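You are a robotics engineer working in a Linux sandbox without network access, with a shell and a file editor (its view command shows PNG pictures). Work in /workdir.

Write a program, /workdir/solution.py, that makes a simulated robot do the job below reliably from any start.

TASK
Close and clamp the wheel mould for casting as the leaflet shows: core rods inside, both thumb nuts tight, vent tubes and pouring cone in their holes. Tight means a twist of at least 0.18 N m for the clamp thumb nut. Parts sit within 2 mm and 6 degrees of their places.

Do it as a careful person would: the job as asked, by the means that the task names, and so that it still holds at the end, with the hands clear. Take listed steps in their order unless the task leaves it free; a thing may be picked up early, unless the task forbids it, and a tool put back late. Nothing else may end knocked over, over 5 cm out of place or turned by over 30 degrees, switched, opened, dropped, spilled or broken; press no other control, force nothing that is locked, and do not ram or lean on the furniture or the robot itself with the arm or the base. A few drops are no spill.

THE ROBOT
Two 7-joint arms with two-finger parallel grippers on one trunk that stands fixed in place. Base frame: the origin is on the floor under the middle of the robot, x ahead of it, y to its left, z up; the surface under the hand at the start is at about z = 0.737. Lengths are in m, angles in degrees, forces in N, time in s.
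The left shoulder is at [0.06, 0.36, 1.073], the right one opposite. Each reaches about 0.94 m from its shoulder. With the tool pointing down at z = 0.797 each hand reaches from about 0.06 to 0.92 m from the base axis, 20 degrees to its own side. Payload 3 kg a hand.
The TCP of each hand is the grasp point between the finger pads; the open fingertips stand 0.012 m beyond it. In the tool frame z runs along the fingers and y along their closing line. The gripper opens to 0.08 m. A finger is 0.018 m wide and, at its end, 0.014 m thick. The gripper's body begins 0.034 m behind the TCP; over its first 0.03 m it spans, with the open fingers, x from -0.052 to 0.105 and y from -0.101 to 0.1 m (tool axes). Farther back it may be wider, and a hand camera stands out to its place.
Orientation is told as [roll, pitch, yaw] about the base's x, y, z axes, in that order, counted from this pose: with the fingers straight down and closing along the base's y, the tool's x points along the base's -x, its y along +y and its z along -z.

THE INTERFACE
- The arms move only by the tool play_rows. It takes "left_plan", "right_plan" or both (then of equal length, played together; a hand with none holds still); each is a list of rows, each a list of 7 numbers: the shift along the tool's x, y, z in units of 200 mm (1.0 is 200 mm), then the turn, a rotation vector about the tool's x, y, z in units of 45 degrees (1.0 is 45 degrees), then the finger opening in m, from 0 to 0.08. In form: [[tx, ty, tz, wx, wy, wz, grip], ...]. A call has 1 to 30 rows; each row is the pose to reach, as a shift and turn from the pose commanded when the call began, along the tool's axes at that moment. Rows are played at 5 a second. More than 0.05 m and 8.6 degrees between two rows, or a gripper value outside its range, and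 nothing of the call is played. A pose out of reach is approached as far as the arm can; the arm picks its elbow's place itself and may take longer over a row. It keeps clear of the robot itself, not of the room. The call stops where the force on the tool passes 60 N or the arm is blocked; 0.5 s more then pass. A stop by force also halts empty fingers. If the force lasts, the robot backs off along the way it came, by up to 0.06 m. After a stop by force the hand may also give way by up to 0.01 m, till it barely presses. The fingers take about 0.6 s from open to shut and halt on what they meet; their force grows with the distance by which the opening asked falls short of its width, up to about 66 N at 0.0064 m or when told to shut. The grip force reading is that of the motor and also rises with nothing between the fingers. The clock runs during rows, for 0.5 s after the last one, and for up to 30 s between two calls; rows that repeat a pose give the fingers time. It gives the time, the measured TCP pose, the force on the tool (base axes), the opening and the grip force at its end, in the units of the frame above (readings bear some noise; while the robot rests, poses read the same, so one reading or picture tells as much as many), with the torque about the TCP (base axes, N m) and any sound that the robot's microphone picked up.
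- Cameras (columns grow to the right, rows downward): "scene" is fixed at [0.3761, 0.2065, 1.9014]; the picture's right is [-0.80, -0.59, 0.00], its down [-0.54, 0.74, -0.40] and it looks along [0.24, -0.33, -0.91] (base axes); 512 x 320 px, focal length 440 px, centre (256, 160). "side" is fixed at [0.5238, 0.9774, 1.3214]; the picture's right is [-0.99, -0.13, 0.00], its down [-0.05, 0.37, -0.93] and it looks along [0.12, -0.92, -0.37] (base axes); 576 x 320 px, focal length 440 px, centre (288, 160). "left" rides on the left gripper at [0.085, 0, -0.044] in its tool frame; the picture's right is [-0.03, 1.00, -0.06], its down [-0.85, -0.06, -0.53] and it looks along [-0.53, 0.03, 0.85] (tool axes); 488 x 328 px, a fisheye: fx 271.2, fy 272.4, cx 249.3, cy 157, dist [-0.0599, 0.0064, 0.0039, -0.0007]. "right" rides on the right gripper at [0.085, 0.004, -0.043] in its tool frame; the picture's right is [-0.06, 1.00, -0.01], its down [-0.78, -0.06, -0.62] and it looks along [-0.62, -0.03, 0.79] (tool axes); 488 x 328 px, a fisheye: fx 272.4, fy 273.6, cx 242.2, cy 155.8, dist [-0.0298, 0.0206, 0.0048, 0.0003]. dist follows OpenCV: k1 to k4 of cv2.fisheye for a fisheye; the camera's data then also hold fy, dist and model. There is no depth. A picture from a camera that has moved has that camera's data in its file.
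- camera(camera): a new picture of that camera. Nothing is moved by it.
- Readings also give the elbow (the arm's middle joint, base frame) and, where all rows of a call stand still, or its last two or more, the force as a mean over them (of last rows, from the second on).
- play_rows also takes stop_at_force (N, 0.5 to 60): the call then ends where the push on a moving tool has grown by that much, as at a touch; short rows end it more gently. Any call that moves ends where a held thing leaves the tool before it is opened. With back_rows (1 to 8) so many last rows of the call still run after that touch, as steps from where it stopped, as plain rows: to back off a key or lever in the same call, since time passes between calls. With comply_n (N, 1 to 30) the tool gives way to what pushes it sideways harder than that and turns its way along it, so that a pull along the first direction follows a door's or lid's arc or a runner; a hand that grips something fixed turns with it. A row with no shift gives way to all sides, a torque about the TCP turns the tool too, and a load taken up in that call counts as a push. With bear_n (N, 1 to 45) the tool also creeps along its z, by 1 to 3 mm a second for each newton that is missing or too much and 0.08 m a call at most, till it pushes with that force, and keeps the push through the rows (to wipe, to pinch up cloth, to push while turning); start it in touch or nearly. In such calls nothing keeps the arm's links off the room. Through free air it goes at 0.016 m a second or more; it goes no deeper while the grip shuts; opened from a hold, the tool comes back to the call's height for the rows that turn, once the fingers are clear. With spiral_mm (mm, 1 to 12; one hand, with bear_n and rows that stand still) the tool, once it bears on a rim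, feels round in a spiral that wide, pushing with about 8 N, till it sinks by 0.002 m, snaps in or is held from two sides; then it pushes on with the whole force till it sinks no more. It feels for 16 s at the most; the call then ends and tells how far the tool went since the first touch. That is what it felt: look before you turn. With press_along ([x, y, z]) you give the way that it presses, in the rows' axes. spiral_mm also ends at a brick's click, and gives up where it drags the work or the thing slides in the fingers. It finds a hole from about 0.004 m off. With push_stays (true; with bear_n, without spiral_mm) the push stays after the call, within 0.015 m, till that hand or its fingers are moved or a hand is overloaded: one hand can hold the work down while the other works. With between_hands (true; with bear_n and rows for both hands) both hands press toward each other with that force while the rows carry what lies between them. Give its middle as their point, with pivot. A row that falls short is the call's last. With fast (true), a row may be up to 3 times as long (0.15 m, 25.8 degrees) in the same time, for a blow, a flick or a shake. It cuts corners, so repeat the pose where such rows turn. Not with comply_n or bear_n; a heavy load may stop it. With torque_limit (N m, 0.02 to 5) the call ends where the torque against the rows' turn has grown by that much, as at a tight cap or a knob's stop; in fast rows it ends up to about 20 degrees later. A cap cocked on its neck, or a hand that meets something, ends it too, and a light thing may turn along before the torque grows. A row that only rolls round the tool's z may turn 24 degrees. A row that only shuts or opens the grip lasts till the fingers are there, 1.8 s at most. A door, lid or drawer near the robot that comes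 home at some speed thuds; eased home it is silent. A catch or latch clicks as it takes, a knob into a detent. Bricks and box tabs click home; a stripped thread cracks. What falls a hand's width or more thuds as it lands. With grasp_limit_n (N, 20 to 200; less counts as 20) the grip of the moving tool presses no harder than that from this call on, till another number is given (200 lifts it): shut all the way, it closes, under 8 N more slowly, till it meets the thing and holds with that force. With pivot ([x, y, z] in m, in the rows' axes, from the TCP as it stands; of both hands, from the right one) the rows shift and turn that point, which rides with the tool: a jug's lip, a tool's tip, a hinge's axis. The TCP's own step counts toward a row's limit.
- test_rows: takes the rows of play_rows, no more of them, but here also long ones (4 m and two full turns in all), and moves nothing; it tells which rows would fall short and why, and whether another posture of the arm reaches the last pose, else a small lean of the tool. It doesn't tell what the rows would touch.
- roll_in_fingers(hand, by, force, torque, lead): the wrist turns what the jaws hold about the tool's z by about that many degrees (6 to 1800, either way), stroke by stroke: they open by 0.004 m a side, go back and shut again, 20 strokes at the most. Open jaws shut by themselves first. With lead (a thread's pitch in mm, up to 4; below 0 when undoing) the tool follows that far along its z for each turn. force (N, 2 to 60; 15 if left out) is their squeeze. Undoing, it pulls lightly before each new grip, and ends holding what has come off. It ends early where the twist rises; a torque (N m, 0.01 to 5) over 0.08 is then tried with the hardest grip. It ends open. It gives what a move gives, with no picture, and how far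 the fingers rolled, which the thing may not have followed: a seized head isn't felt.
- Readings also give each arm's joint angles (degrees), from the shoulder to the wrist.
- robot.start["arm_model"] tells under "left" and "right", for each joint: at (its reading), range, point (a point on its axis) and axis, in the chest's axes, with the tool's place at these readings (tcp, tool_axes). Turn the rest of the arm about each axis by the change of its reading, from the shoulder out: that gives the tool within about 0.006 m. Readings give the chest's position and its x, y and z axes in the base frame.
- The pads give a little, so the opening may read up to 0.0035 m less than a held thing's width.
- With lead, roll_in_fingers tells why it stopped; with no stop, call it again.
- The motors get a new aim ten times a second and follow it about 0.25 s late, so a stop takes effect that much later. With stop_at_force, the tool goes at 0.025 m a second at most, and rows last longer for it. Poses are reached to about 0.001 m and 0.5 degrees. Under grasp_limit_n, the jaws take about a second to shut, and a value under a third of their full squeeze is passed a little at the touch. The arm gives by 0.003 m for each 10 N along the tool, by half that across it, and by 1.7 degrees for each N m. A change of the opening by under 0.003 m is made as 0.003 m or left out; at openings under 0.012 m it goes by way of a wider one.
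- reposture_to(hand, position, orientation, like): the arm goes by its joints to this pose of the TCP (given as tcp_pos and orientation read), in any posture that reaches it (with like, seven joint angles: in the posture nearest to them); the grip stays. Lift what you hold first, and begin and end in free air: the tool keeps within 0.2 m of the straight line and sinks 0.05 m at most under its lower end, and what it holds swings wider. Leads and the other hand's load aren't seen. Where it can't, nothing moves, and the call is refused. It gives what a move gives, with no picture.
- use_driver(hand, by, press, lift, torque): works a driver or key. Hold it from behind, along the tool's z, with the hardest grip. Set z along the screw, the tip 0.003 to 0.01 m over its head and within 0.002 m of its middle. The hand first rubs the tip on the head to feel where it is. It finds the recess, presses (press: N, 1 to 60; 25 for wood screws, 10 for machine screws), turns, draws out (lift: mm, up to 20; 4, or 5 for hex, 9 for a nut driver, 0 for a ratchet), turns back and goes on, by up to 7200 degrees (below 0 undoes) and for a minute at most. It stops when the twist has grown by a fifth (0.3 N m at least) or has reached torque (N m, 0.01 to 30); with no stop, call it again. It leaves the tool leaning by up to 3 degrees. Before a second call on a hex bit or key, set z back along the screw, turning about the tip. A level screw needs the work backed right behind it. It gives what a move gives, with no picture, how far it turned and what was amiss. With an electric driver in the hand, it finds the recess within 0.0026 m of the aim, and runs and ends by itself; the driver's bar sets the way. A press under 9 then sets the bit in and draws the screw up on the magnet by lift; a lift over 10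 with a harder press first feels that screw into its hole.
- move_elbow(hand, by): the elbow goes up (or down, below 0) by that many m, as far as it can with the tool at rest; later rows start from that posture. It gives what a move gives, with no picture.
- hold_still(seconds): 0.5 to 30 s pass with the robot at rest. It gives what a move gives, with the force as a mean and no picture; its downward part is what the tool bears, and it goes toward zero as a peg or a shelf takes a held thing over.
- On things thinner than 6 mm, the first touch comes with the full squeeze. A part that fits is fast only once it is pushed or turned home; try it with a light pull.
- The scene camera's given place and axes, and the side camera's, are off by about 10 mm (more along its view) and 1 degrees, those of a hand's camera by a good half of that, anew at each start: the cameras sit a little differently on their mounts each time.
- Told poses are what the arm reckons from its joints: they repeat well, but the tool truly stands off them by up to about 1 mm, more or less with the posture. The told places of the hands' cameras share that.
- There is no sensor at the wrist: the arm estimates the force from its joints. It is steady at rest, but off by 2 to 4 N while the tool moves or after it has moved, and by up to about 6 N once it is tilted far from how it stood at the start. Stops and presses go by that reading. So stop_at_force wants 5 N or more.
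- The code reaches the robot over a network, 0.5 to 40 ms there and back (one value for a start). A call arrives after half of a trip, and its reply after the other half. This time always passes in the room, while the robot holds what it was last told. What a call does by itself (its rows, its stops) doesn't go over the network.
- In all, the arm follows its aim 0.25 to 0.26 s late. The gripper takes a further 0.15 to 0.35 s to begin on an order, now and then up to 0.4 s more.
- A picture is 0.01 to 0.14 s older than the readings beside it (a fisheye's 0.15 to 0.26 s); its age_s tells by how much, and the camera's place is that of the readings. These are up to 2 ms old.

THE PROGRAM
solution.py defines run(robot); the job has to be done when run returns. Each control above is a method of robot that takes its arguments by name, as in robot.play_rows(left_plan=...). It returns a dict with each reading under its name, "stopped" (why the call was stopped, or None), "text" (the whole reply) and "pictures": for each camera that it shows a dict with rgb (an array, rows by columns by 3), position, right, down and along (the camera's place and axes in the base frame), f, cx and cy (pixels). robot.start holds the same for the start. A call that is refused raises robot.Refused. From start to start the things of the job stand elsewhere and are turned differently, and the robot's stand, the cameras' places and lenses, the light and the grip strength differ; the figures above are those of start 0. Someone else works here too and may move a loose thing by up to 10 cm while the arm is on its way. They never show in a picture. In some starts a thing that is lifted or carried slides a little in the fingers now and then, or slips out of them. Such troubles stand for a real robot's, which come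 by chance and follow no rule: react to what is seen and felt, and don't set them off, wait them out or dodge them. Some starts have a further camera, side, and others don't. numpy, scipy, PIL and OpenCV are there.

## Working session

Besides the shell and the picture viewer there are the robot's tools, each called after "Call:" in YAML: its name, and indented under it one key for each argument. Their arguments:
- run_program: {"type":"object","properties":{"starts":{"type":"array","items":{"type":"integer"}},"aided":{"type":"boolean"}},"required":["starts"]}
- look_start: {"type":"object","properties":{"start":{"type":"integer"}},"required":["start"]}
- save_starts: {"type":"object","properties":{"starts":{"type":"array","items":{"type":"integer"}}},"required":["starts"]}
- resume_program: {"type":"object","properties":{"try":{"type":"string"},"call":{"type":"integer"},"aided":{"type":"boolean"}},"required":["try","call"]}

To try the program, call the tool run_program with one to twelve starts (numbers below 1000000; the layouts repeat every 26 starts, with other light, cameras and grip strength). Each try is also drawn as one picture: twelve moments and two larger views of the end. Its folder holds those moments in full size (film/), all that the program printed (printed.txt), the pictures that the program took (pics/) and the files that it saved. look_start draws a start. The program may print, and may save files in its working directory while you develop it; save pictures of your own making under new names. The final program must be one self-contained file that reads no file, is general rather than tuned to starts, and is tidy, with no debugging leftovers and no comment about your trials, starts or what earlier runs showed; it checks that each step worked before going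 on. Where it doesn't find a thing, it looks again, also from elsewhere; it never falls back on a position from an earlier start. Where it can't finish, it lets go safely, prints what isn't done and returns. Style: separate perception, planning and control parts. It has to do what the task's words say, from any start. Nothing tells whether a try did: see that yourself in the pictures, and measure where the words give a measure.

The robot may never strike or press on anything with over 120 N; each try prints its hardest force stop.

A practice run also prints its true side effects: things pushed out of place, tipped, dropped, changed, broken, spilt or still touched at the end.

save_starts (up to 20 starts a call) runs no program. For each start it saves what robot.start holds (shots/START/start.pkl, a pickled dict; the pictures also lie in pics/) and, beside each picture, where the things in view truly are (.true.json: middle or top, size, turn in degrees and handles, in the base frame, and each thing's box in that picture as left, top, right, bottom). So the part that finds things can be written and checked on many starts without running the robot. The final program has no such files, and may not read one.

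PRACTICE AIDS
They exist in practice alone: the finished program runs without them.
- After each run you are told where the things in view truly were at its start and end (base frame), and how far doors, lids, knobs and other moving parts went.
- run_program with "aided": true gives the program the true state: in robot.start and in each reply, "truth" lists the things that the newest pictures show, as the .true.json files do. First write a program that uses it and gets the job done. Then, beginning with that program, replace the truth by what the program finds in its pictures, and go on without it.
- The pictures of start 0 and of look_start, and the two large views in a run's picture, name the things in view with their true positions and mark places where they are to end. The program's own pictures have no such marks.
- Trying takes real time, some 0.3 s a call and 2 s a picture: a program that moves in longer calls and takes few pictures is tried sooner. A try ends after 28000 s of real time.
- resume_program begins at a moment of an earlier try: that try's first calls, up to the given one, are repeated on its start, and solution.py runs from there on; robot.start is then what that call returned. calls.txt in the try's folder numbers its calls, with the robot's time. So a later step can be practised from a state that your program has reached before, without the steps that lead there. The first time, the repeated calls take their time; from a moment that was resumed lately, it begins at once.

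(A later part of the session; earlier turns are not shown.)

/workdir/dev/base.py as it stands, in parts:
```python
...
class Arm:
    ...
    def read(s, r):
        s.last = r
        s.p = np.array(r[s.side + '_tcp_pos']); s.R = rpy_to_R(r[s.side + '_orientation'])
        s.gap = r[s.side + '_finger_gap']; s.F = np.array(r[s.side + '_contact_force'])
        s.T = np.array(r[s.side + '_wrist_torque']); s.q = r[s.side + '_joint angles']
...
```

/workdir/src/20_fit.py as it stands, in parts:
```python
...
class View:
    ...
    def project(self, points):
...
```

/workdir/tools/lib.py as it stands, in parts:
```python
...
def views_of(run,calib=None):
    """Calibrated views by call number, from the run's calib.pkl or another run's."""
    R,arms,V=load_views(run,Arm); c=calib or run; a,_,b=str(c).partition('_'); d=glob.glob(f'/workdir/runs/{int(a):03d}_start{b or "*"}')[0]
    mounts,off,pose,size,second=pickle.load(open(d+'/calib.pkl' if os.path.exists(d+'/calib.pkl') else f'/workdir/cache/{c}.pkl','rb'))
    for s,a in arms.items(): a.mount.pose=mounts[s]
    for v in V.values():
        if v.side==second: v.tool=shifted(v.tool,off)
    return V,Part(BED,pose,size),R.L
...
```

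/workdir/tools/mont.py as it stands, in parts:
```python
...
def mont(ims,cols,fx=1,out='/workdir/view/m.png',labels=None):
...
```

Call:
run_program:
  starts: [209,211,214,220,230,234,236,238,239,241,242,243]
  aided: true

```text
start 209: the program ran to its end; ended at 1120 s after 659 calls; force stops 0; side effects: none; picture: runs/030_start209/film.png
truly, at the start (base frame, m): pink mould half middle [0.623, -0.046, 0.751], turned 101.0 degrees; blue mould half middle [0.559, 0.358, 0.75], turned -107.0 degrees; pressure plate middle [0.711, 0.125, 0.745], turned -86.0 degrees; brass core rod middle [0.711, 0.377, 0.757], turned -13.0 degrees; vent tube middle [0.717, 0.293, 0.769], turned -118.0 degrees; vent tube middle [0.721, 0.251, 0.769], turned 61.0 degrees; pouring cone middle [0.676, -0.02, 0.763], turned 54.0 degrees; clamp thumb nut middle [0.774, 0.008, 0.748], turned 156.0 degrees; clamp thumb nut middle [0.658, -0.17, 0.748], turned 85.0 degrees; clamp bed middle [0.627, 0.136, 0.77], turned -85.0 degrees; teal project board middle [0.669, 0.14, 0.745], turned -85.0 degrees
truly, at the end (base frame, m): pink mould half middle [0.625, 0.137, 0.761], turned 94.0 degrees; blue mould half middle [0.625, 0.137, 0.776], turned 94.0 degrees; pressure plate middle [0.625, 0.136, 0.788], turned -86.0 degrees; vent tube middle [0.613, 0.161, 0.801], turned 155.0 degrees; vent tube middle [0.637, 0.112, 0.8], turned 23.0 degrees; pouring cone middle [0.625, 0.137, 0.796], turned 60.0 degrees; clamp thumb nut middle [0.629, 0.075, 0.798], turned -87.0 degrees; clamp thumb nut middle [0.62, 0.198, 0.798], turned 159.0 degrees
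Setback: the thumb nut is not where it was.
The mould is closed and clamped, with its tubes and cone in.
cpu 51

start 211: the program ran to its end; ended at 1163 s after 682 calls; force stops 0; side effects: none; picture: runs/030_start211/film.png
truly, at the start (base frame, m): pink mould half middle [0.606, 0.299, 0.759], turned -6.0 degrees; blue mould half middle [0.604, -0.117, 0.757], turned 64.0 degrees; pressure plate middle [0.737, 0.053, 0.753], turned 82.0 degrees; brass core rod middle [0.702, 0.332, 0.763], turned 73.0 degrees; vent tube middle [0.704, 0.244, 0.776], turned 13.0 degrees; brass core rod middle [0.723, 0.279, 0.765], turned 151.0 degrees; vent tube middle [0.723, 0.191, 0.778], turned 54.0 degrees; pouring cone middle [0.648, -0.044, 0.771], turned 165.0 degrees; clamp thumb nut middle [0.778, -0.01, 0.755], turned -96.0 degrees; clamp thumb nut middle [0.765, -0.163, 0.755], turned 101.0 degrees; clamp bed middle [0.615, 0.078, 0.778], turned -90.0 degrees; teal project board middle [0.659, 0.078, 0.752], turned -90.0 degrees
truly, at the end (base frame, m): pink mould half middle [0.613, 0.077, 0.769], turned -91.0 degrees; blue mould half middle [0.613, 0.077, 0.785], turned 89.0 degrees; pressure plate middle [0.613, 0.076, 0.798], turned 90.0 degrees; brass core rod middle [0.614, 0.101, 0.776], turned 45.0 degrees; vent tube middle [0.603, 0.104, 0.811], turned -31.0 degrees; brass core rod middle [0.613, 0.054, 0.776], turned 101.0 degrees; vent tube middle [0.624, 0.05, 0.811], turned -29.0 degrees; pouring cone middle [0.614, 0.077, 0.806], turned 174.0 degrees; clamp thumb nut middle [0.612, 0.012, 0.808], turned 49.0 degrees; clamp thumb nut middle [0.614, 0.141, 0.808], turned 102.0 degrees
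Setback: the pink mould half is not where it was.
The mould is closed and clamped, with its tubes and cone in.
cpu 58

start 214: the program ran to its end; ended at 1214 s after 689 calls; force stops 0; side effects: none; picture: runs/030_start214/film.png
truly, at the start (base frame, m): pink mould half middle [0.574, 0.235, 0.763], turned -125.0 degrees; blue mould half middle [0.611, -0.143, 0.761], turned -61.0 degrees; pressure plate middle [0.68, 0.005, 0.756], turned -84.0 degrees; brass core rod middle [0.691, 0.264, 0.769], turned -172.0 degrees; vent tube middle [0.696, 0.175, 0.781], turned -94.0 degrees; brass core rod middle [0.673, 0.208, 0.767], turned -154.0 degrees; vent tube middle [0.699, 0.13, 0.781], turned 61.0 degrees; pouring cone middle [0.663, 0.145, 0.775], turned 98.0 degrees; clamp thumb nut middle [0.765, -0.183, 0.759], turned -110.0 degrees; clamp thumb nut middle [0.595, -0.308, 0.759], turned -63.0 degrees; clamp bed middle [0.598, 0.01, 0.782], turned -86.0 degrees; teal project board middle [0.642, 0.012, 0.755], turned -86.0 degrees; mould leaflet middle [0.915, 0.047, 0.876], turned -88.0 degrees
truly, at the end (base frame, m): pink mould half middle [0.599, 0.011, 0.772], turned -87.0 degrees; blue mould half middle [0.599, 0.011, 0.788], turned -87.0 degrees; pressure plate middle [0.599, 0.01, 0.801], turned -87.0 degrees; brass core rod middle [0.598, 0.035, 0.78], turned 168.0 degrees; vent tube middle [0.587, 0.037, 0.815], turned -176.0 degrees; brass core rod middle [0.6, -0.013, 0.78], turned -173.0 degrees; vent tube middle [0.611, -0.016, 0.815], turned 22.0 degrees; pouring cone middle [0.599, 0.011, 0.81], turned 87.0 degrees; clamp thumb nut middle [0.602, -0.055, 0.812], turned -33.0 degrees; clamp thumb nut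 middle [0.596, 0.076, 0.812], turned -61.0 degrees
Setback: the fingers missed the vent tube.
The mould is closed and clamped, with its tubes and cone in.
cpu 77

start 220: the program ran to its end; ended at 1048 s after 615 calls; force stops 0; side effects: none; picture: runs/030_start220/film.png
truly, at the start (base frame, m): pink mould half middle [0.653, -0.157, 0.758], turned 23.0 degrees; blue mould half middle [0.684, 0.208, 0.756], turned -70.0 degrees; pressure plate middle [0.757, -0.011, 0.751], turned 83.0 degrees; brass core rod middle [0.782, 0.254, 0.762], turned -150.0 degrees; vent tube middle [0.779, 0.137, 0.776], turned -92.0 degrees; brass core rod middle [0.782, 0.182, 0.764], turned -156.0 degrees; vent tube middle [0.775, 0.093, 0.776], turned -66.0 degrees; pouring cone middle [0.8, -0.239, 0.77], turned 140.0 degrees; clamp thumb nut middle [0.819, 0.072, 0.754], turned -43.0 degrees; clamp thumb nut middle [0.703, -0.332, 0.754], turned -117.0 degrees; clamp bed middle [0.658, -0.012, 0.777], turned -94.0 degrees; teal project board middle [0.702, -0.016, 0.75], turned -94.0 degrees; mould leaflet middle [0.977, -0.005, 0.871], turned -95.0 degrees
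truly, at the end (base frame, m): pink mould half middle [0.657, -0.015, 0.768], turned 84.0 degrees; blue mould half middle [0.657, -0.015, 0.784], turned -95.0 degrees; pressure plate middle [0.656, -0.016, 0.796], turned 84.0 degrees; brass core rod middle [0.654, -0.039, 0.775], turned 179.0 degrees; vent tube middle [0.665, -0.043, 0.81], turned -122.0 degrees; brass core rod middle [0.659, 0.008, 0.775], turned -169.0 degrees; vent tube middle [0.648, 0.012, 0.81], turned -113.0 degrees; pouring cone middle [0.657, -0.015, 0.805], turned -175.0 degrees; clamp thumb nut middle [0.65, -0.081, 0.807], turned 32.0 degrees; clamp thumb nut middle [0.663, 0.049, 0.807], turned -135.0 degrees
The mould is closed and clamped, with its tubes and cone in.
cpu 46

start 230: the program ran to its end; ended at 1230 s after 799 calls; force stops 0; side effects: none; picture: runs/030_start230/film.png
truly, at the start (base frame, m): pink mould half middle [0.701, 0.096, 0.75], turned 20.0 degrees; blue mould half middle [0.651, -0.274, 0.748], turned 159.0 degrees; pressure plate middle [0.743, -0.1, 0.744], turned 80.0 degrees; brass core rod middle [0.785, 0.128, 0.756], turned -62.0 degrees; vent tube middle [0.744, 0.048, 0.766], turned 20.0 degrees; brass core rod middle [0.778, 0.087, 0.756], turned -104.0 degrees; vent tube middle [0.764, 0.005, 0.767], turned -153.0 degrees; pouring cone middle [0.827, -0.111, 0.761], turned -99.0 degrees; clamp thumb nut middle [0.804, -0.055, 0.747], turned 36.0 degrees; clamp thumb nut middle [0.693, -0.458, 0.738], turned -35.0 degrees; clamp bed middle [0.645, -0.083, 0.768], turned -100.0 degrees; teal project board middle [0.687, -0.09, 0.743], turned -100.0 degrees
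truly, at the end (base frame, m): pink mould half middle [0.645, -0.083, 0.759], turned -100.0 degrees; blue mould half middle [0.645, -0.083, 0.774], turned -101.0 degrees; pressure plate middle [0.645, -0.084, 0.786], turned 80.0 degrees; vent tube middle [0.639, -0.057, 0.799], turned -28.0 degrees; vent tube middle [0.65, -0.109, 0.799], turned 170.0 degrees; pouring cone middle [0.645, -0.083, 0.795], turned -27.0 degrees; clamp thumb nut middle [0.634, -0.144, 0.796], turned 108.0 degrees; clamp thumb nut middle [0.656, -0.023, 0.797], turned -57.0 degrees
The mould is closed and clamped, with its tubes and cone in.
cpu 64

start 234: the program ran to its end; ended at 1118 s after 692 calls; force stops 0; side effects: none; picture: runs/030_start234/film.png
truly, at the start (base frame, m): pink mould half middle [0.632, -0.337, 0.755], turned 61.0 degrees; blue mould half middle [0.667, 0.072, 0.754], turned 80.0 degrees; pressure plate middle [0.784, -0.173, 0.749], turned 68.0 degrees; brass core rod middle [0.806, 0.086, 0.759], turned -110.0 degrees; vent tube middle [0.79, -0.002, 0.771], turned -100.0 degrees; brass core rod middle [0.797, 0.021, 0.759], turned -65.0 degrees; vent tube middle [0.803, -0.054, 0.773], turned -98.0 degrees; pouring cone middle [0.851, -0.293, 0.767], turned 4.0 degrees; clamp thumb nut middle [0.733, -0.339, 0.752], turned 90.0 degrees; clamp thumb nut middle [0.796, -0.461, 0.752], turned 130.0 degrees; clamp bed middle [0.685, -0.145, 0.774], turned -99.0 degrees; teal project board middle [0.727, -0.151, 0.749], turned -99.0 degrees
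truly, at the end (base frame, m): pink mould half middle [0.692, -0.145, 0.765], turned 81.0 degrees; blue mould half middle [0.691, -0.145, 0.78], turned 81.0 degrees; pressure plate middle [0.69, -0.145, 0.792], turned 81.0 degrees; brass core rod middle [0.695, -0.122, 0.772], turned -134.0 degrees; vent tube middle [0.697, -0.172, 0.805], turned -98.0 degrees; brass core rod middle [0.688, -0.167, 0.772], turned -84.0 degrees; vent tube middle [0.685, -0.118, 0.805], turned -87.0 degrees; pouring cone middle [0.691, -0.145, 0.801], turned 78.0 degrees; clamp thumb nut middle [0.701, -0.083, 0.803], turned -10.0 degrees; clamp thumb nut middle [0.681, -0.206, 0.802], turned 111.0 degrees
The mould is closed and clamped, with its tubes and cone in.
cpu 53

start 236: the program ran to its end; ended at 1157 s after 683 calls; force stops 0; side effects: none; picture: runs/030_start236/film.png
truly, at the start (base frame, m): pink mould half middle [0.646, 0.283, 0.76], turned -13.0 degrees; blue mould half middle [0.644, -0.128, 0.758], turned -151.0 degrees; pressure plate middle [0.749, 0.059, 0.754], turned 94.0 degrees; brass core rod middle [0.735, 0.297, 0.766], turned -98.0 degrees; vent tube middle [0.715, 0.231, 0.776], turned 119.0 degrees; brass core rod middle [0.737, 0.255, 0.766], turned -3.0 degrees; vent tube middle [0.739, 0.17, 0.777], turned -149.0 degrees; pouring cone middle [0.811, 0.082, 0.771], turned -40.0 degrees; clamp thumb nut middle [0.785, -0.07, 0.756], turned 86.0 degrees; clamp thumb nut middle [0.7, -0.203, 0.756], turned -44.0 degrees; clamp bed middle [0.64, 0.06, 0.778], turned -88.0 degrees; teal project board middle [0.682, 0.061, 0.753], turned -88.0 degrees
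truly, at the end (base frame, m): pink mould half middle [0.637, 0.06, 0.769], turned -88.0 degrees; blue mould half middle [0.637, 0.06, 0.784], turned -88.0 degrees; pressure plate middle [0.637, 0.059, 0.796], turned 92.0 degrees; brass core rod middle [0.638, 0.037, 0.776], turned -103.0 degrees; vent tube middle [0.626, 0.084, 0.809], turned 74.0 degrees; brass core rod middle [0.636, 0.082, 0.776], turned -43.0 degrees; vent tube middle [0.648, 0.035, 0.809], turned 175.0 degrees; pouring cone middle [0.637, 0.06, 0.805], turned -69.0 degrees; clamp thumb nut middle [0.639, -0.002, 0.807], turned 116.0 degrees; clamp thumb nut middle [0.635, 0.121, 0.807], turned -67.0 degrees
Setback: the right hand touched something on its way in.
The mould is closed and clamped, with its tubes and cone in.
cpu 71

start 238: the program ran to its end; ended at 1075 s after 644 calls; force stops 0; side effects: none; picture: runs/030_start238/film.png
truly, at the start (base frame, m): pink mould half middle [0.637, 0.218, 0.759], turned -19.0 degrees; blue mould half middle [0.72, -0.157, 0.757], turned 62.0 degrees; pressure plate middle [0.792, 0.045, 0.752], turned -86.0 degrees; brass core rod middle [0.777, 0.301, 0.765], turned -51.0 degrees; vent tube middle [0.788, 0.214, 0.777], turned 170.0 degrees; brass core rod middle [0.782, 0.258, 0.765], turned 88.0 degrees; vent tube middle [0.793, 0.171, 0.777], turned 88.0 degrees; pouring cone middle [0.792, -0.082, 0.771], turned 92.0 degrees; clamp thumb nut middle [0.878, -0.079, 0.755], turned 40.0 degrees; clamp thumb nut middle [0.782, -0.278, 0.755], turned -76.0 degrees; clamp bed middle [0.7, 0.047, 0.778], turned -83.0 degrees; teal project board middle [0.743, 0.052, 0.752], turned -83.0 degrees
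truly, at the end (base frame, m): pink mould half middle [0.697, 0.049, 0.769], turned -85.0 degrees; blue mould half middle [0.697, 0.048, 0.784], turned 95.0 degrees; pressure plate middle [0.696, 0.048, 0.797], turned -85.0 degrees; brass core rod middle [0.7, 0.025, 0.776], turned -99.0 degrees; vent tube middle [0.684, 0.073, 0.81], turned 129.0 degrees; brass core rod middle [0.695, 0.072, 0.776], turned 60.0 degrees; vent tube middle [0.71, 0.023, 0.81], turned 55.0 degrees; pouring cone middle [0.697, 0.048, 0.806], turned 133.0 degrees; clamp thumb nut middle [0.703, -0.015, 0.808], turned 165.0 degrees; clamp thumb nut middle [0.691, 0.113, 0.808], turned -35.0 degrees
The mould is closed and clamped, with its tubes and cone in.
cpu 47

start 239: the program ran to its end; ended at 1123 s after 679 calls; force stops 0; side effects: none; picture: runs/030_start239/film.png
truly, at the start (base frame, m): pink mould half middle [0.628, 0.182, 0.763], turned -100.0 degrees; blue mould half middle [0.666, -0.218, 0.761], turned 16.0 degrees; pressure plate middle [0.785, -0.068, 0.757], turned 104.0 degrees; brass core rod middle [0.747, 0.175, 0.767], turned 57.0 degrees; vent tube middle [0.754, 0.093, 0.779], turned 60.0 degrees; brass core rod middle [0.775, 0.128, 0.769], turned -71.0 degrees; vent tube middle [0.776, 0.044, 0.78], turned 9.0 degrees; pouring cone middle [0.811, -0.169, 0.774], turned -2.0 degrees; clamp thumb nut middle [0.762, -0.249, 0.759], turned 50.0 degrees; clamp thumb nut middle [0.83, -0.304, 0.759], turned -79.0 degrees; clamp bed middle [0.675, -0.064, 0.781], turned -89.0 degrees; teal project board middle [0.717, -0.064, 0.756], turned -89.0 degrees
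truly, at the end (base frame, m): pink mould half middle [0.674, -0.065, 0.772], turned -90.0 degrees; blue mould half middle [0.674, -0.065, 0.787], turned 90.0 degrees; pressure plate middle [0.673, -0.066, 0.799], turned 90.0 degrees; brass core rod middle [0.674, -0.088, 0.779], turned -24.0 degrees; vent tube middle [0.664, -0.041, 0.812], turned 22.0 degrees; brass core rod middle [0.674, -0.043, 0.779], turned -85.0 degrees; vent tube middle [0.684, -0.091, 0.812], turned -21.0 degrees; pouring cone middle [0.674, -0.065, 0.808], turned 40.0 degrees; clamp thumb nut middle [0.673, -0.004, 0.81], turned 124.0 degrees; clamp thumb nut middle [0.673, -0.127, 0.81], turned 113.0 degrees
The mould is closed and clamped, with its tubes and cone in.
cpu 41

start 241: the program ran to its end; ended at 1208 s after 712 calls; force stops 0; side effects: none; picture: runs/030_start241/film.png
truly, at the start (base frame, m): pink mould half middle [0.657, -0.107, 0.768], turned 68.0 degrees; blue mould half middle [0.642, 0.269, 0.766], turned 87.0 degrees; pressure plate middle [0.716, 0.074, 0.762], turned 80.0 degrees; brass core rod middle [0.719, 0.293, 0.772], turned -4.0 degrees; vent tube middle [0.707, 0.214, 0.784], turned -24.0 degrees; brass core rod middle [0.737, 0.257, 0.774], turned 136.0 degrees; vent tube middle [0.735, 0.171, 0.786], turned -26.0 degrees; pouring cone middle [0.703, 0.18, 0.78], turned 10.0 degrees; clamp thumb nut middle [0.773, -0.1, 0.764], turned -24.0 degrees; clamp thumb nut middle [0.682, -0.261, 0.764], turned 53.0 degrees; clamp bed middle [0.627, 0.063, 0.787], turned -91.0 degrees; teal project board middle [0.67, 0.062, 0.761], turned -91.0 degrees
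truly, at the end (base frame, m): pink mould half middle [0.63, 0.062, 0.778], turned 88.0 degrees; blue mould half middle [0.63, 0.062, 0.793], turned 88.0 degrees; pressure plate middle [0.63, 0.062, 0.806], turned 88.0 degrees; brass core rod middle [0.72, 0.293, 0.772], turned -4.0 degrees; vent tube middle [0.621, 0.088, 0.819], turned -11.0 degrees; brass core rod middle [0.629, 0.039, 0.785], turned 107.0 degrees; vent tube middle [0.64, 0.035, 0.819], turned -86.0 degrees; pouring cone middle [0.631, 0.062, 0.814], turned 1.0 degrees; clamp thumb nut middle [0.628, -0.001, 0.816], turned -57.0 degrees; clamp thumb nut middle [0.632, 0.125, 0.816], turned -118.0 degrees
Setback: the core rod is not where it was.
The mould is closed and clamped, with its tubes and cone in.
cpu 76

start 242: the program ran to its end; ended at 1326 s after 746 calls; force stops 0; side effects: none; picture: runs/030_start242/film.png
truly, at the start (base frame, m): pink mould half middle [0.603, 0.232, 0.756], turned -126.0 degrees; blue mould half middle [0.699, -0.066, 0.754], turned 140.0 degrees; pressure plate middle [0.79, 0.095, 0.75], turned -90.0 degrees; brass core rod middle [0.726, 0.342, 0.76], turned 77.0 degrees; vent tube middle [0.762, 0.266, 0.774], turned 90.0 degrees; brass core rod middle [0.755, 0.31, 0.762], turned -89.0 degrees; vent tube middle [0.768, 0.223, 0.774], turned -115.0 degrees; pouring cone middle [0.77, -0.024, 0.768], turned -91.0 degrees; clamp thumb nut middle [0.854, -0.086, 0.752], turned -143.0 degrees; clamp thumb nut middle [0.752, -0.196, 0.752], turned 61.0 degrees; clamp bed middle [0.678, 0.098, 0.775], turned -82.0 degrees; teal project board middle [0.721, 0.104, 0.749], turned -82.0 degrees
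truly, at the end (base frame, m): pink mould half middle [0.676, 0.098, 0.766], turned 98.0 degrees; blue mould half middle [0.676, 0.098, 0.781], turned 98.0 degrees; pressure plate middle [0.676, 0.098, 0.794], turned -82.0 degrees; brass core rod middle [0.673, 0.121, 0.773], turned 64.0 degrees; vent tube middle [0.69, 0.073, 0.807], turned 47.0 degrees; brass core rod middle [0.679, 0.075, 0.773], turned -113.0 degrees; vent tube middle [0.662, 0.122, 0.807], turned -157.0 degrees; pouring cone middle [0.676, 0.098, 0.803], turned -46.0 degrees; clamp thumb nut middle [0.667, 0.162, 0.805], turned 55.0 degrees; clamp thumb nut middle [0.685, 0.035, 0.805], turned -9.0 degrees
Setback: the core rod is not where it was.
Setback: the core rod is not where it was.
The mould is closed and clamped, with its tubes and cone in.
cpu 73

start 243: the program ran to its end; ended at 1075 s after 648 calls; force stops 0; side effects: none; picture: runs/030_start243/film.png
truly, at the start (base frame, m): pink mould half middle [0.659, 0.113, 0.766], turned 102.0 degrees; blue mould half middle [0.614, -0.202, 0.764], turned -81.0 degrees; pressure plate middle [0.777, -0.073, 0.759], turned 85.0 degrees; brass core rod middle [0.818, 0.156, 0.772], turned -8.0 degrees; vent tube middle [0.8, 0.072, 0.784], turned -45.0 degrees; brass core rod middle [0.794, 0.126, 0.77], turned 105.0 degrees; vent tube middle [0.791, 0.03, 0.784], turned 84.0 degrees; pouring cone middle [0.8, -0.187, 0.777], turned 172.0 degrees; clamp thumb nut middle [0.716, -0.278, 0.762], turned 9.0 degrees; clamp thumb nut middle [0.641, -0.318, 0.762], turned 58.0 degrees; clamp bed middle [0.665, -0.054, 0.784], turned -102.0 degrees; teal project board middle [0.707, -0.063, 0.759], turned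 -102.0 degrees
truly, at the end (base frame, m): pink mould half middle [0.664, -0.058, 0.775], turned 75.0 degrees; blue mould half middle [0.664, -0.058, 0.791], turned -105.0 degrees; pressure plate middle [0.664, -0.058, 0.803], turned 75.0 degrees; brass core rod middle [0.669, -0.036, 0.782], turned -30.0 degrees; vent tube middle [0.66, -0.031, 0.816], turned -80.0 degrees; brass core rod middle [0.658, -0.08, 0.782], turned 88.0 degrees; vent tube middle [0.667, -0.086, 0.816], turned 23.0 degrees; pouring cone middle [0.664, -0.058, 0.812], turned -141.0 degrees; clamp thumb nut middle [0.648, -0.118, 0.813], turned 61.0 degrees; clamp thumb nut middle [0.679, 0.003, 0.814], turned 1.0 degrees
The mould is closed and clamped, with its tubes and cone in.
cpu 39
```

```bash
cd /workdir; sed -n '1,75p' runs/030_start241/notes.txt | grep -v 'guess \(wood\|blue\|pink\|press\|thumb\|pour\)' | cut -c1-230
```

```text
[6 t=7] bed 0.987 [625.67  64.18 749.08]
[20 t=37] left calibrated 0.99 [627.92  62.63 758.03] 0.962 e0.9,-0.3,-0.1,y-0.2
   [21] ! move_elbow left hand out of reach, approached as far as the arm can: row 1
[36 t=69] right calibrated 0.99 [627.08  62.86 757.57] 0.962 e0.1,-0.1,-0.5,y-0.2
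   [37] ! move_elbow right hand out of reach, approached as far as the arm can: row 1
[55 t=110]   guess vent tube 0.891 e0.5,-0.5,-0.1
[55 t=110]   guess vent tube 0.895 e1.1,-0.2,0.2
[55 t=110]   guess core rod 0.918 e0.4,-0.4,-0.5
[55 t=110]   guess core rod 0.386 e2.2,3.4,-0.6
[55 t=110]   guess core rod 0.441 e-36.9,-54.4,15.1
[55 t=110]   guess core rod 0.538 e-72.8,-51.2,74.7
[55 t=110] survey 12 12 half e0.7,0.3,0.5,y-0.3 half e0.7,-0.6,0.6,y-0.4 late e0.4,0.1,0.6,y-0.1  nut e0.4,-0.3,1.2  nut e0.8,-0.3,1.0 cone e0.4,0.1,0.9 tube e1.1,-0.2,0.0 tube e0.5,-0.5,-0.0  rod e0.4,-0.5,-0.0  rod e-72.8,-51.2,
[55 t=110] ===== pink mould half pink mould half fit right 2.3 [ 0. -0. 68.] [-0.  0. 89.]
[59 t=129]   mould 1.0 clam e0.9,-0.3,-0.0,y-0.2
[63 t=134]   located 0.88 e0.6,-0.4,0.5,y-0.5 [-0.02  0.17 -0.07]
[66 t=138]   hover 0.88 e0.7,-0.4,0.5,y-0.5
[67 t=140]   reached 0.0 [2.4 0.8 0.4]
[70 t=143]   gripped e0.6,0.6,0.6,y-0.6 50.4 51.9 17.6 [2.7 0.7 0. ]
[73 t=149]   in hand 0.83 [-0.95 -0.31  0.47] [-0.08 -0.23 -0.1 ] e0.5,-0.2,0.7,y-0.4 50.4 mould 0.81
[78 t=157]    peck 0 [0. 0.] [-0.23 -0.13] depth 4.6
[79 t=159]     down [ 0.53 -0.1   0.51] [ 1.1  0.  -1. ]
[83 t=166]   result 0.96 [ 0.32 -0.08 -0.09] 0.1 e0.5,-0.4,1.0,y-0.2
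[83 t=166] ===== core rod core rod fit left 2.2 [ -0.   0. -24.] [ -0.   0. -39.]
[88 t=177]   mould 0.92 clam e0.8,-0.6,0.0,y-0.2 pink e0.2,-0.5,1.1,y-0.2
[92 t=183]   located 0.85 e0.2,0.0,-0.1 [-0.21  0.46 -0.02]
[95 t=187]   hover 0.82 e0.3,0.2,-0.2
[98 t=192]   reached 0.0 [0.9 0.9 0.3]
[101 t=194]   gripped e0.3,0.3,-0.2 4.4 5.6 47.0 [1.1 0.9 0. ]
[104 t=200]   in hand 0.59 [ 0.   -0.17  0.  ] [-0. -0.  0.] e0.4,0.4,0.4 4.4 mould 0.9
[105 t=202]    peck 0 [0. 0.] [ 0.1  -0.04] depth 9.2
[106 t=204]     down [0.25 0.21 7.2 ] [ 0.2 -0.3  2. ]
[107 t=205]     down [0.15 0.31 7.1 ] [ 0.3 -0.4  1.8]
[109 t=207]   in hand 0.63 [ 0.   -0.05  0.  ] [-0. -0.  0.] e-0.1,0.4,0.1 4.4 mould 0.86
[111 t=210]    peck 1 [-0.4 -0.1] [-0.61 -0.02] depth 9.2
[112 t=213]     down [-0.45  0.11 -0.8 ] [ 0.1 -1.2  1.3]
[116 t=220]   result 0.76 [-0.22 -0.51  2.15] 0.0 e0.5,0.2,3.0
[116 t=220] ===== core rod core rod fit right 2.2 handover [-0.  0. 49.]
[121 t=230]   mould 0.88 clam e1.0,-0.5,0.2,y-0.2 pink e0.4,-0.5,1.1,y-0.0
[126 t=240]   located 0.2 e-70.4,-49.9,84.3 [2.07 2.15 8.75]
[126 t=240] SETBACK the core rod is not where it was
[143 t=274]   guess vent tube 0.86 e0.6,-0.8,-0.4
[143 t=274]   guess vent tube 0.901 e1.2,-0.4,0.0
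[143 t=274]   guess core rod 0.344 e-7.6,-7.6,12.3
[143 t=274]   guess core rod 0.441 e-16.9,-92.1,14.6
[143 t=274]   guess core rod 0.405 e-4.6,-4.1,2.5
[143 t=274]   guess core rod 0.384 e82.5,80.5,-7.3
[143 t=274] survey 9 10 half e0.9,0.2,0.3,y-0.3 late e0.6,0.1,0.6,y-0.1  nut e0.5,-0.2,1.3  nut e0.7,-0.2,1.4 cone e0.7,0.1,0.7 tube e1.2,-0.4,0.0 tube e0.6,-0.7,-0.0
[169 t=351]   guess vent tube 0.922 e1.3,-0.5,0.3
[169 t=351]   guess vent tube 0.882 e0.8,-0.7,-0.2
[169 t=351]   guess core rod 0.493 e1.5,4.7,4.0
[169 t=351]   guess core rod 0.617 e0.9,0.6,0.6
```

```bash
cd /workdir && for s in 214 236 242; do echo == $s; grep -v 'guess \(wood\|blue\|pink\|press\|thumb\|pour\)' runs/030_start$s/notes.txt | grep -B5 -A9 SETBACK | cut -c1-230; done
```

```text
== 214
[552 t=967]   reached 0.0 [-0.1 -0.1  0.2]
[555 t=970]     tight [-0.05] [0.79] 0 66.6 -34.0 [0.805, 0.819] -88.0 [-2.2 -3.9  1.5]
[559 t=975]     tight [-0.12 -0.18] [0.84] 2 66.7 -34.0 [0.805, 0.819] -89.0 [-0.7 -5.7  1.6]
[565 t=987] ===== vent tube vent tube drag left 3.1 [0. 0. 0.] [ 0.  0. -0.]
[569 t=998]   located 0.42 e-129.6,-133.2,20.5 [ 0.27 -0.78  0.48]
[572 t=1006] SETBACK the fingers missed the vent tube
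[591 t=1043]   guess vent tube 0.791 e-0.0,-0.1,-2.2
[591 t=1043]   guess vent tube 0.433 e-69.9,-118.0,24.3
[591 t=1043]   guess vent tube 0.427 e-132.5,-112.4,24.0
[591 t=1043]   guess vent tube 0.879 e-0.8,-0.8,-1.7
[591 t=1043] survey 5 5 cone e0.0,0.0,-0.8 tube e-0.9,-0.7,-1.2 tube e-0.0,-0.1,-1.2
[591 t=1043] ===== vent tube vent tube fit left 0.9 [ -0.  -0. -32.] [  0.  -0. -71.]
[596 t=1062]   mould 0.92 clam e0.2,-0.7,-2.2,y-0.6 pink e0.1,-0.4,-2.3,y0.4 blue e-0.4,0.4,-1.0,y-0.5 pres e0.3,0.7,-1.3,y-0.1
[600 t=1068]   located 0.89 e-0.0,0.4,-0.9 [-0.04  0.54  0.31]
[603 t=1074]   hover 0.89 e-0.0,0.5,-0.8
== 236
[141 t=269] ===== blue mould half blue mould half fit right 1.2 [ 0. -0. 29.] [ 0. -0. 92.]
[146 t=280]   mould 0.94 clam e-0.0,0.5,-1.0,y-0.1 pink e-0.0,0.4,-0.3,y-0.2
[150 t=286]   located 0.81 e0.2,0.8,-0.4,y0.0 [-0.14  0.1   0.24]
[153 t=290]   hover 0.85 e0.3,0.8,-0.4,y0.0
[156 t=294]   reached 12.9 [-0.8 -1.8  2.3]
[156 t=294] SETBACK the right hand touched something on its way in
[176 t=335]   guess vent tube 0.876 e-0.6,0.4,-0.4
[176 t=335]   guess vent tube 0.9 e-0.0,0.9,-1.7
[176 t=335] survey 9 9 half e-0.3,1.3,-0.6,y0.1 late e-0.2,0.9,-0.7,y0.5  nut e-0.4,1.5,-0.4  nut e0.6,0.8,-0.6 cone e-0.1,1.1,-0.0 tube e-0.0,0.9,-1.2 tube e-0.6,0.4,-1.0
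[176 t=335] ===== blue mould half blue mould half fit right 1.2 [ 0. -0. 28.] [ 0. -0. 92.]
[180 t=362]   mould 0.94 clam e-0.0,0.4,-1.1,y-0.1 pink e0.0,0.3,-0.3,y-0.2
[184 t=368]   located 0.83 e-0.1,1.3,-0.4,y0.2 [ 0.13 -0.06  0.19]
[187 t=372]   hover 0.85 e-0.1,1.3,-0.4,y0.2
[190 t=376]   reached 0.0 [-0.7  0.3  2.2]
[193 t=380]   gripped e-0.2,1.4,-0.5,y0.2 49.0 50.6 18.8 [-2.4 -0.7  2.6]
== 242
[110 t=218]     down [-0.15 -0.26 -0.3 ] [-1.   1.   0.2]
[114 t=224]   result 0.89 [-0.19 -0.15 -0.43] 0.0 e0.7,1.0,0.4
[114 t=224] ===== core rod core rod fit right 3.6 handover [-0. -0. 54.]
[119 t=235]   mould 0.92 clam e0.8,1.3,-0.0,y0.2 pink e0.6,0.8,1.0,y0.3
[124 t=247]   located 0.2 e-0.2,10.8,19.5 [1.71 6.74 5.67]
[124 t=247] SETBACK the core rod is not where it was
[141 t=281]   guess vent tube 0.87 e0.2,1.2,0.4
[141 t=281]   guess vent tube 0.877 e0.5,1.2,-0.0
[141 t=281]   guess core rod 0.539 e0.3,4.4,13.3
[141 t=281]   guess core rod 0.462 e45.5,-138.6,2.9
[141 t=281]   guess core rod 0.331 e27.0,-84.0,27.0
[141 t=281]   guess core rod 0.349 e125.0,-102.9,-6.5
[141 t=281] survey 10 10 half e1.1,0.7,0.3,y-0.4 late e0.4,1.2,0.6,y-0.3  nut e1.7,0.5,0.6  nut e0.8,0.1,0.3 cone e0.7,0.6,0.8 tube e0.5,1.2,-0.0 tube e0.3,1.2,-0.0  rod e0.3,4.4,13.3
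[141 t=281] ===== core rod core rod fit right 3.5 handover [ 0. -0. 54.]
[145 t=298]   mould 0.93 clam e0.7,1.3,-0.1,y0.2 pink e0.6,0.8,0.9,y0.3
[150 t=309]   located 0.42 e0.1,11.2,26.3 [-1.09  6.68 12.9 ]
[150 t=309] SETBACK the core rod is not where it was
[193 t=412]   guess vent tube 0.891 e0.5,1.1,0.4
[193 t=412]   guess vent tube 0.839 e0.2,1.3,0.1
[193 t=412]   guess core rod 0.792 e0.2,0.7,1.5
[193 t=412] survey 10 10 half e1.1,0.6,0.4,y-0.4 late e0.3,1.2,0.7,y-0.2  nut e1.5,0.6,0.7  nut e0.8,0.2,0.5 cone e0.8,0.6,0.7 tube e0.5,1.1,-0.0 tube e0.2,1.3,-0.0  rod e0.2,0.7,0.0
[193 t=412] ===== core rod core rod fit left 2.4 [ -0.  -0. -16.] [  0.  -0. -34.]
[198 t=438]   mould 0.96 clam e0.6,1.6,0.2,y0.3 pink e0.5,1.1,1.1,y0.5
[202 t=444]   located 0.74 e0.2,1.0,0.2 [0.   0.27 0.23]
[205 t=449]   hover 0.6 e0.2,0.9,0.0
[206 t=451]   reached 0.0 [ 0.3 -0.4  1.3]
```

```bash
cd /workdir && sed -n '76,115p' runs/030_start241/notes.txt | grep -v 'guess \(wood\|blue\|pink\|press\|thumb\|pour\)' | cut -c1-230; grep -h 'guess core\|guess vent' runs/030_start214/notes.txt | head -8;  grep -h 'guess core' runs/030_start242/notes.txt | head -4; grep -h survey runs/030*/notes.txt | grep -o 'tube.*' | cut -c1-150; cat tools/pics.py tools/mont.py
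```

```text
[169 t=351]   guess core rod 0.331 e107.9,-166.4,-1.1
[169 t=351]   guess core rod 0.229 e-7.2,-96.0,3.5
[169 t=351] survey 10 10 half e0.9,0.2,0.4,y-0.3 late e0.5,0.2,0.7,y-0.2  nut e0.4,-0.1,1.3  nut e0.6,-0.1,1.4 cone e0.7,-0.0,0.8 tube e1.3,-0.4,0.0 tube e0.8,-0.7,-0.0  rod e0.9,0.6,0.6
[169 t=351] ===== core rod core rod fit left 3.2 [ -0.   0. -40.] [ -0.   0. -47.]
   [170] ! move_elbow right hand out of reach, approached as far as the arm can: row 1
   [171] ! move_elbow right hand out of reach, approached as far as the arm can: row 1
   [172] ! move_elbow right hand out of reach, approached as far as the arm can: row 1
[177 t=383]   mould 0.92 clam e0.9,-0.5,-0.1,y-0.2 pink e0.3,-0.4,0.9,y0.0
[181 t=388]   located 0.88 e0.3,0.6,0.3 [-0.62  0.08 -0.24]
[184 t=392]   hover 0.82 e0.4,0.6,0.2
[185 t=394]   reached 0.0 [-0.2 -0.2 -0.3]
[188 t=397]   gripped e0.5,0.5,0.1 4.4 5.6 46.7 [-0.1 -0.1 -0.3]
[191 t=401]   in hand 0.74 [0.   0.11 0.  ] [-0. -0.  0.] e0.4,0.2,0.1 4.4 mould 0.88
[197 t=410]    peck 0 [0. 0.] [ 0.22 -0.11] depth 9.2
[198 t=414]     down [-0.06 -0.19 -0.69] [ 0.4 -0.7  0.9]
[202 t=420]   result 0.9 [-0.17 -0.15 -0.36] 0.0 e0.6,0.3,0.4
[202 t=420] ===== blue mould half blue mould half fit left 1.7 [ -0.  -0. -93.] [ -0.   0. -91.]
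[206 t=425]   mould 0.93 clam e0.9,-0.3,-0.2,y-0.2 pink e0.2,-0.3,0.8,y0.0
[210 t=431]   located 0.83 e0.7,0.8,0.6,y-0.3 [-0.21  0.57  0.19]
[213 t=435]   hover 0.95 e0.7,0.8,0.5,y-0.3
[214 t=436]   reached 0.0 [ 0.3 -0.6  0.8]
[217 t=439]   gripped e0.7,0.8,0.4,y-0.3 50.6 51.9 17.3 [ 0.5 -0.6  0.5]
[220 t=444]   in hand 0.87 [-0.18  0.08 -0.01] [ 0.2   0.43 -0.15] e0.2,0.1,0.6,y-0.1 50.6 mould 0.89
[225 t=453]    peck 0 [0. 0.] [-0.06  0.17] depth 14.2
[226 t=457]     down [ 0.13  0.34 -0.04] [ 1.  -0.3  0.5]
[230 t=462]   result 0.92 [ 0.13 -0.07 -0.06] 0.3 e0.4,-0.2,-0.2,y0.2
[230 t=462] ===== pressure plate pressure plate fit left 3.0 [  -0.   -0. -100.] [ -0.   0. -91.]
[234 t=467]   mould 0.96 clam e0.9,-0.1,-0.0,y-0.3 pink e0.2,-0.3,0.9,y0.0 blue e0.4,-0.1,0.1,y0.1
[238 t=472]   located 0.97 e0.4,0.4,0.4,y-0.2 [-0.12  0.23 -0.23]
[241 t=476]   hover 0.94 e0.3,0.4,0.2,y-0.2
[242 t=478]   reached 0.0 [ 0.8 -0.3 -0.5]
[245 t=480]   gripped e0.3,0.4,0.1,y-0.2 45.6 46.2 37.0 [ 0.7 -0.3 -0.5]
[248 t=485]   in hand 0.97 [ 0.01  0.37 -0.31] [ 0.45  0.29 -0.07] e0.9,0.4,0.1,y-0.4 45.6 mould 0.95
[255 t=496]    peck 0 [0. 0.] [ 0.02 -0.07] depth 13.9
[256 t=500]     down [ 0.63  0.51 -0.75] [ 0.1 -0.2  0.4]
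[260 t=506]   result 0.98 [ 0.11 -0.17 -0.47] 0.4 e0.5,0.1,-0.7,y-0.2
[260 t=506] ===== thumb nut thumb nut fit right 1.1 [-0.  0. 23.] [-0.  0. 57.]
[265 t=517]   mould 0.92 clam e1.1,-0.5,-0.0,y-0.1 pink e0.6,0.6,0.7,y0.1 blue e0.8,-0.3,0.0,y0.2 pres e0.5,-0.0,0.6,y-0.2
[269 t=523]   located 0.92 e1.0,0.0,0.4 [ 0.37  0.1  -1.06]
[272 t=529]   hover 0.9 e0.9,0.1,0.6
[55 t=110]   guess vent tube 0.825 e-0.1,-0.1,-1.7
[55 t=110]   guess vent tube 0.886 e-0.1,-0.7,-1.5
[55 t=110]   guess core rod 0.799 e0.1,-0.8,-0.5
[55 t=110]   guess core rod 0.908 e-0.7,-0.8,-1.6
[201 t=379]   guess vent tube 0.42 e-71.0,-104.9,23.9
[201 t=379]   guess vent tube 0.451 e-130.4,-132.8,20.0
[201 t=379]   guess vent tube 0.826 e-0.1,-0.0,-1.6
[201 t=379]   guess vent tube 0.235 e-99.8,-55.8,20.3
[55 t=109]   guess core rod 0.917 e0.8,0.4,-1.0
[55 t=109]   guess core rod 0.535 e0.1,4.1,13.8
[55 t=109]   guess core rod 0.466 e16.8,-106.5,-0.2
[55 t=109]   guess core rod 0.447 e6.3,-40.1,16.0
tube e-0.6,-1.0,-0.0 tube e0.3,-1.0,-0.0  rod e-0.4,-1.4,-0.0  rod e-0.7,-1.7,-0.0
tube e-1.0,-0.8,-0.0 tube e0.2,-0.6,-0.0
tube e-0.1,-0.8,-0.2 tube e0.2,-0.9,-0.2  rod e-0.2,-0.7,-0.2  rod e-0.1,-0.4,-0.2
tube e-0.1,-0.7,-0.2 tube e0.3,-0.8,-0.2  rod e-0.3,-0.5,-0.2  rod e-0.2,-0.5,-0.2
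tube e-0.1,-0.7,-1.2 tube e-0.1,-0.1,-1.2  rod e-0.8,-0.8,-1.2  rod e0.1,-0.8,-1.2
tube e-0.1,-0.0,-1.2 tube e-130.4,-132.8,20.0
tube e-0.9,-0.7,-1.2 tube e-0.0,-0.1,-1.2
tube e-0.0,-1.1,-0.2 tube e0.6,-1.4,-0.2  rod e0.4,-1.8,-0.2  rod e-0.1,-1.1,-0.2
tube e-0.5,0.4,-0.6 tube e-0.5,0.8,-0.4  rod e-0.1,0.9,-0.6  rod e-0.1,0.8,-0.6
tube e0.1,1.1,-0.1 tube e0.2,0.9,0.1  rod e0.7,0.4,0.1  rod e0.2,0.9,0.1
tube e0.1,1.0,-1.2 tube e-0.6,0.0,-1.0  rod e0.0,0.0,-1.2  rod e-0.7,-0.0,-1.2
tube e-0.0,0.9,-1.2 tube e-0.6,0.4,-1.0
tube e-0.1,0.1,0.5 tube e0.0,-0.5,0.5  rod e0.7,-0.4,0.5  rod e0.6,0.0,0.5
tube e-0.5,-0.1,-0.7 tube e-0.0,-0.1,-0.5  rod e-0.9,-0.6,-0.5  rod e-0.9,-0.3,-0.7
tube e1.1,-0.2,0.0 tube e0.5,-0.5,-0.0  rod e0.4,-0.5,-0.0  rod e-72.8,-51.2,74.7
tube e1.2,-0.4,0.0 tube e0.6,-0.7,-0.0
tube e1.3,-0.4,0.0 tube e0.8,-0.7,-0.0  rod e0.9,0.6,0.6
tube e0.1,1.3,-0.0 tube e0.4,1.1,-0.0  rod e0.7,0.4,-0.0  rod e0.1,4.1,13.8
tube e0.5,1.2,-0.0 tube e0.3,1.2,-0.0  rod e0.3,4.4,13.3
tube e0.5,1.1,-0.0 tube e0.2,1.3,-0.0  rod e0.2,0.7,0.0
tube e-0.5,0.8,0.1 tube e-0.7,0.7,0.1  rod e-0.3,0.7,0.2  rod e-0.4,0.3,0.1
"""pics.py RUN 'calls' cols fx [crop]  -- montage of the camera calls (rotated 180)"""
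import sys,glob,pickle
sys.path.insert(0,'/workdir/tools')
from mont import mont
from replay import load_log; L=load_log(sys.argv[1])
cams=[i for i,(n,k,r) in enumerate(L) if n=='camera']
if len(sys.argv)==2: print(cams); sys.exit()
want=eval(sys.argv[2])
idx=[i for i in cams if i in want] if isinstance(want,range) else [max(c for c in cams if c<=w) for w in want]
crop=eval(sys.argv[5]) if len(sys.argv)>5 else (0,328,0,576)
def im(i):
    c=L[i][1]['camera']; a=L[i][2]['pictures'][c]['rgb']
    return (a[::-1,::-1] if c in('left','right') else a)[crop[0]:crop[1],crop[2]:crop[3]]
mont([im(i) for i in idx],int(sys.argv[3]),float(sys.argv[4]),labels=[f"{i} {L[i][1]['camera']}" for i in idx])
import sys,pickle,cv2,numpy as np
def mont(ims,cols,fx=1,out='/workdir/view/m.png',labels=None):
    h=max(i.shape[0] for i in ims); w=max(i.shape[1] for i in ims)
    o=[]
    for k,i in enumerate(ims):
        if i.ndim==2: i=cv2.cvtColor(i,cv2.COLOR_GRAY2RGB)
        i=cv2.copyMakeBorder(np.ascontiguousarray(i),0,h-i.shape[0],0,w-i.shape[1],0)
        if fx!=1: i=cv2.resize(i,None,fx=fx,fy=fx,interpolation=cv2.INTER_CUBIC if fx>1 else cv2.INTER_AREA)
        if labels: cv2.putText(i,str(labels[k]),(4,14),0,0.45,(255,255,0),1)
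        o.append(i)
    while len(o)%cols: o.append(o[0]*0)
    cv2.imwrite(out,np.vstack([np.hstack(o[i:i+cols]) for i in range(0,len(o),cols)])[:,:,::-1])
if __name__=='__main__':
    L=pickle.load(open(sys.argv[1]+'/log.pkl','rb'))
    idx=eval(sys.argv[2]); cols=int(sys.argv[3]); fx=float(sys.argv[4])
    crop=eval(sys.argv[5]) if len(sys.argv)>5 else (0,328,0,488)
    mont([L[i]['pic']['rgb'][::-1,::-1][crop[0]:crop[1],crop[2]:crop[3]] for i in idx],cols,fx,labels=[f"{i} {L[i]['tag']}" for i in idx])
```

```bash
cd /workdir && cat > dev/t16.py <<'E'
exec(open('tools/lib.py').read())
ims=[]
for run,a,b,pt in (('30_241',37,55,(.719,.293,.772)),('30_242',37,55,(.726,.342,.76)),('30_214',180,201,(.699,.13,.781))):
    V,bed,L=views_of(run); views=[V[k] for k in V if a<k<=b][-8:]
    for v in views[:6]:
        im=cv2.resize(v.image.clip(0,255).astype('u1'),None,fx=2,fy=2,interpolation=cv2.INTER_CUBIC); x,y=(v.project(np.array(pt))*2).astype(int).clip(0,(975,655)); ims.append(np.pad(im,((100,100),(100,100),(0,0)))[y:y+200,x:x+200][::-1,::-1])
mont(ims,6,1)
E
python3 dev/t16.py
```

```text
(no output)
```

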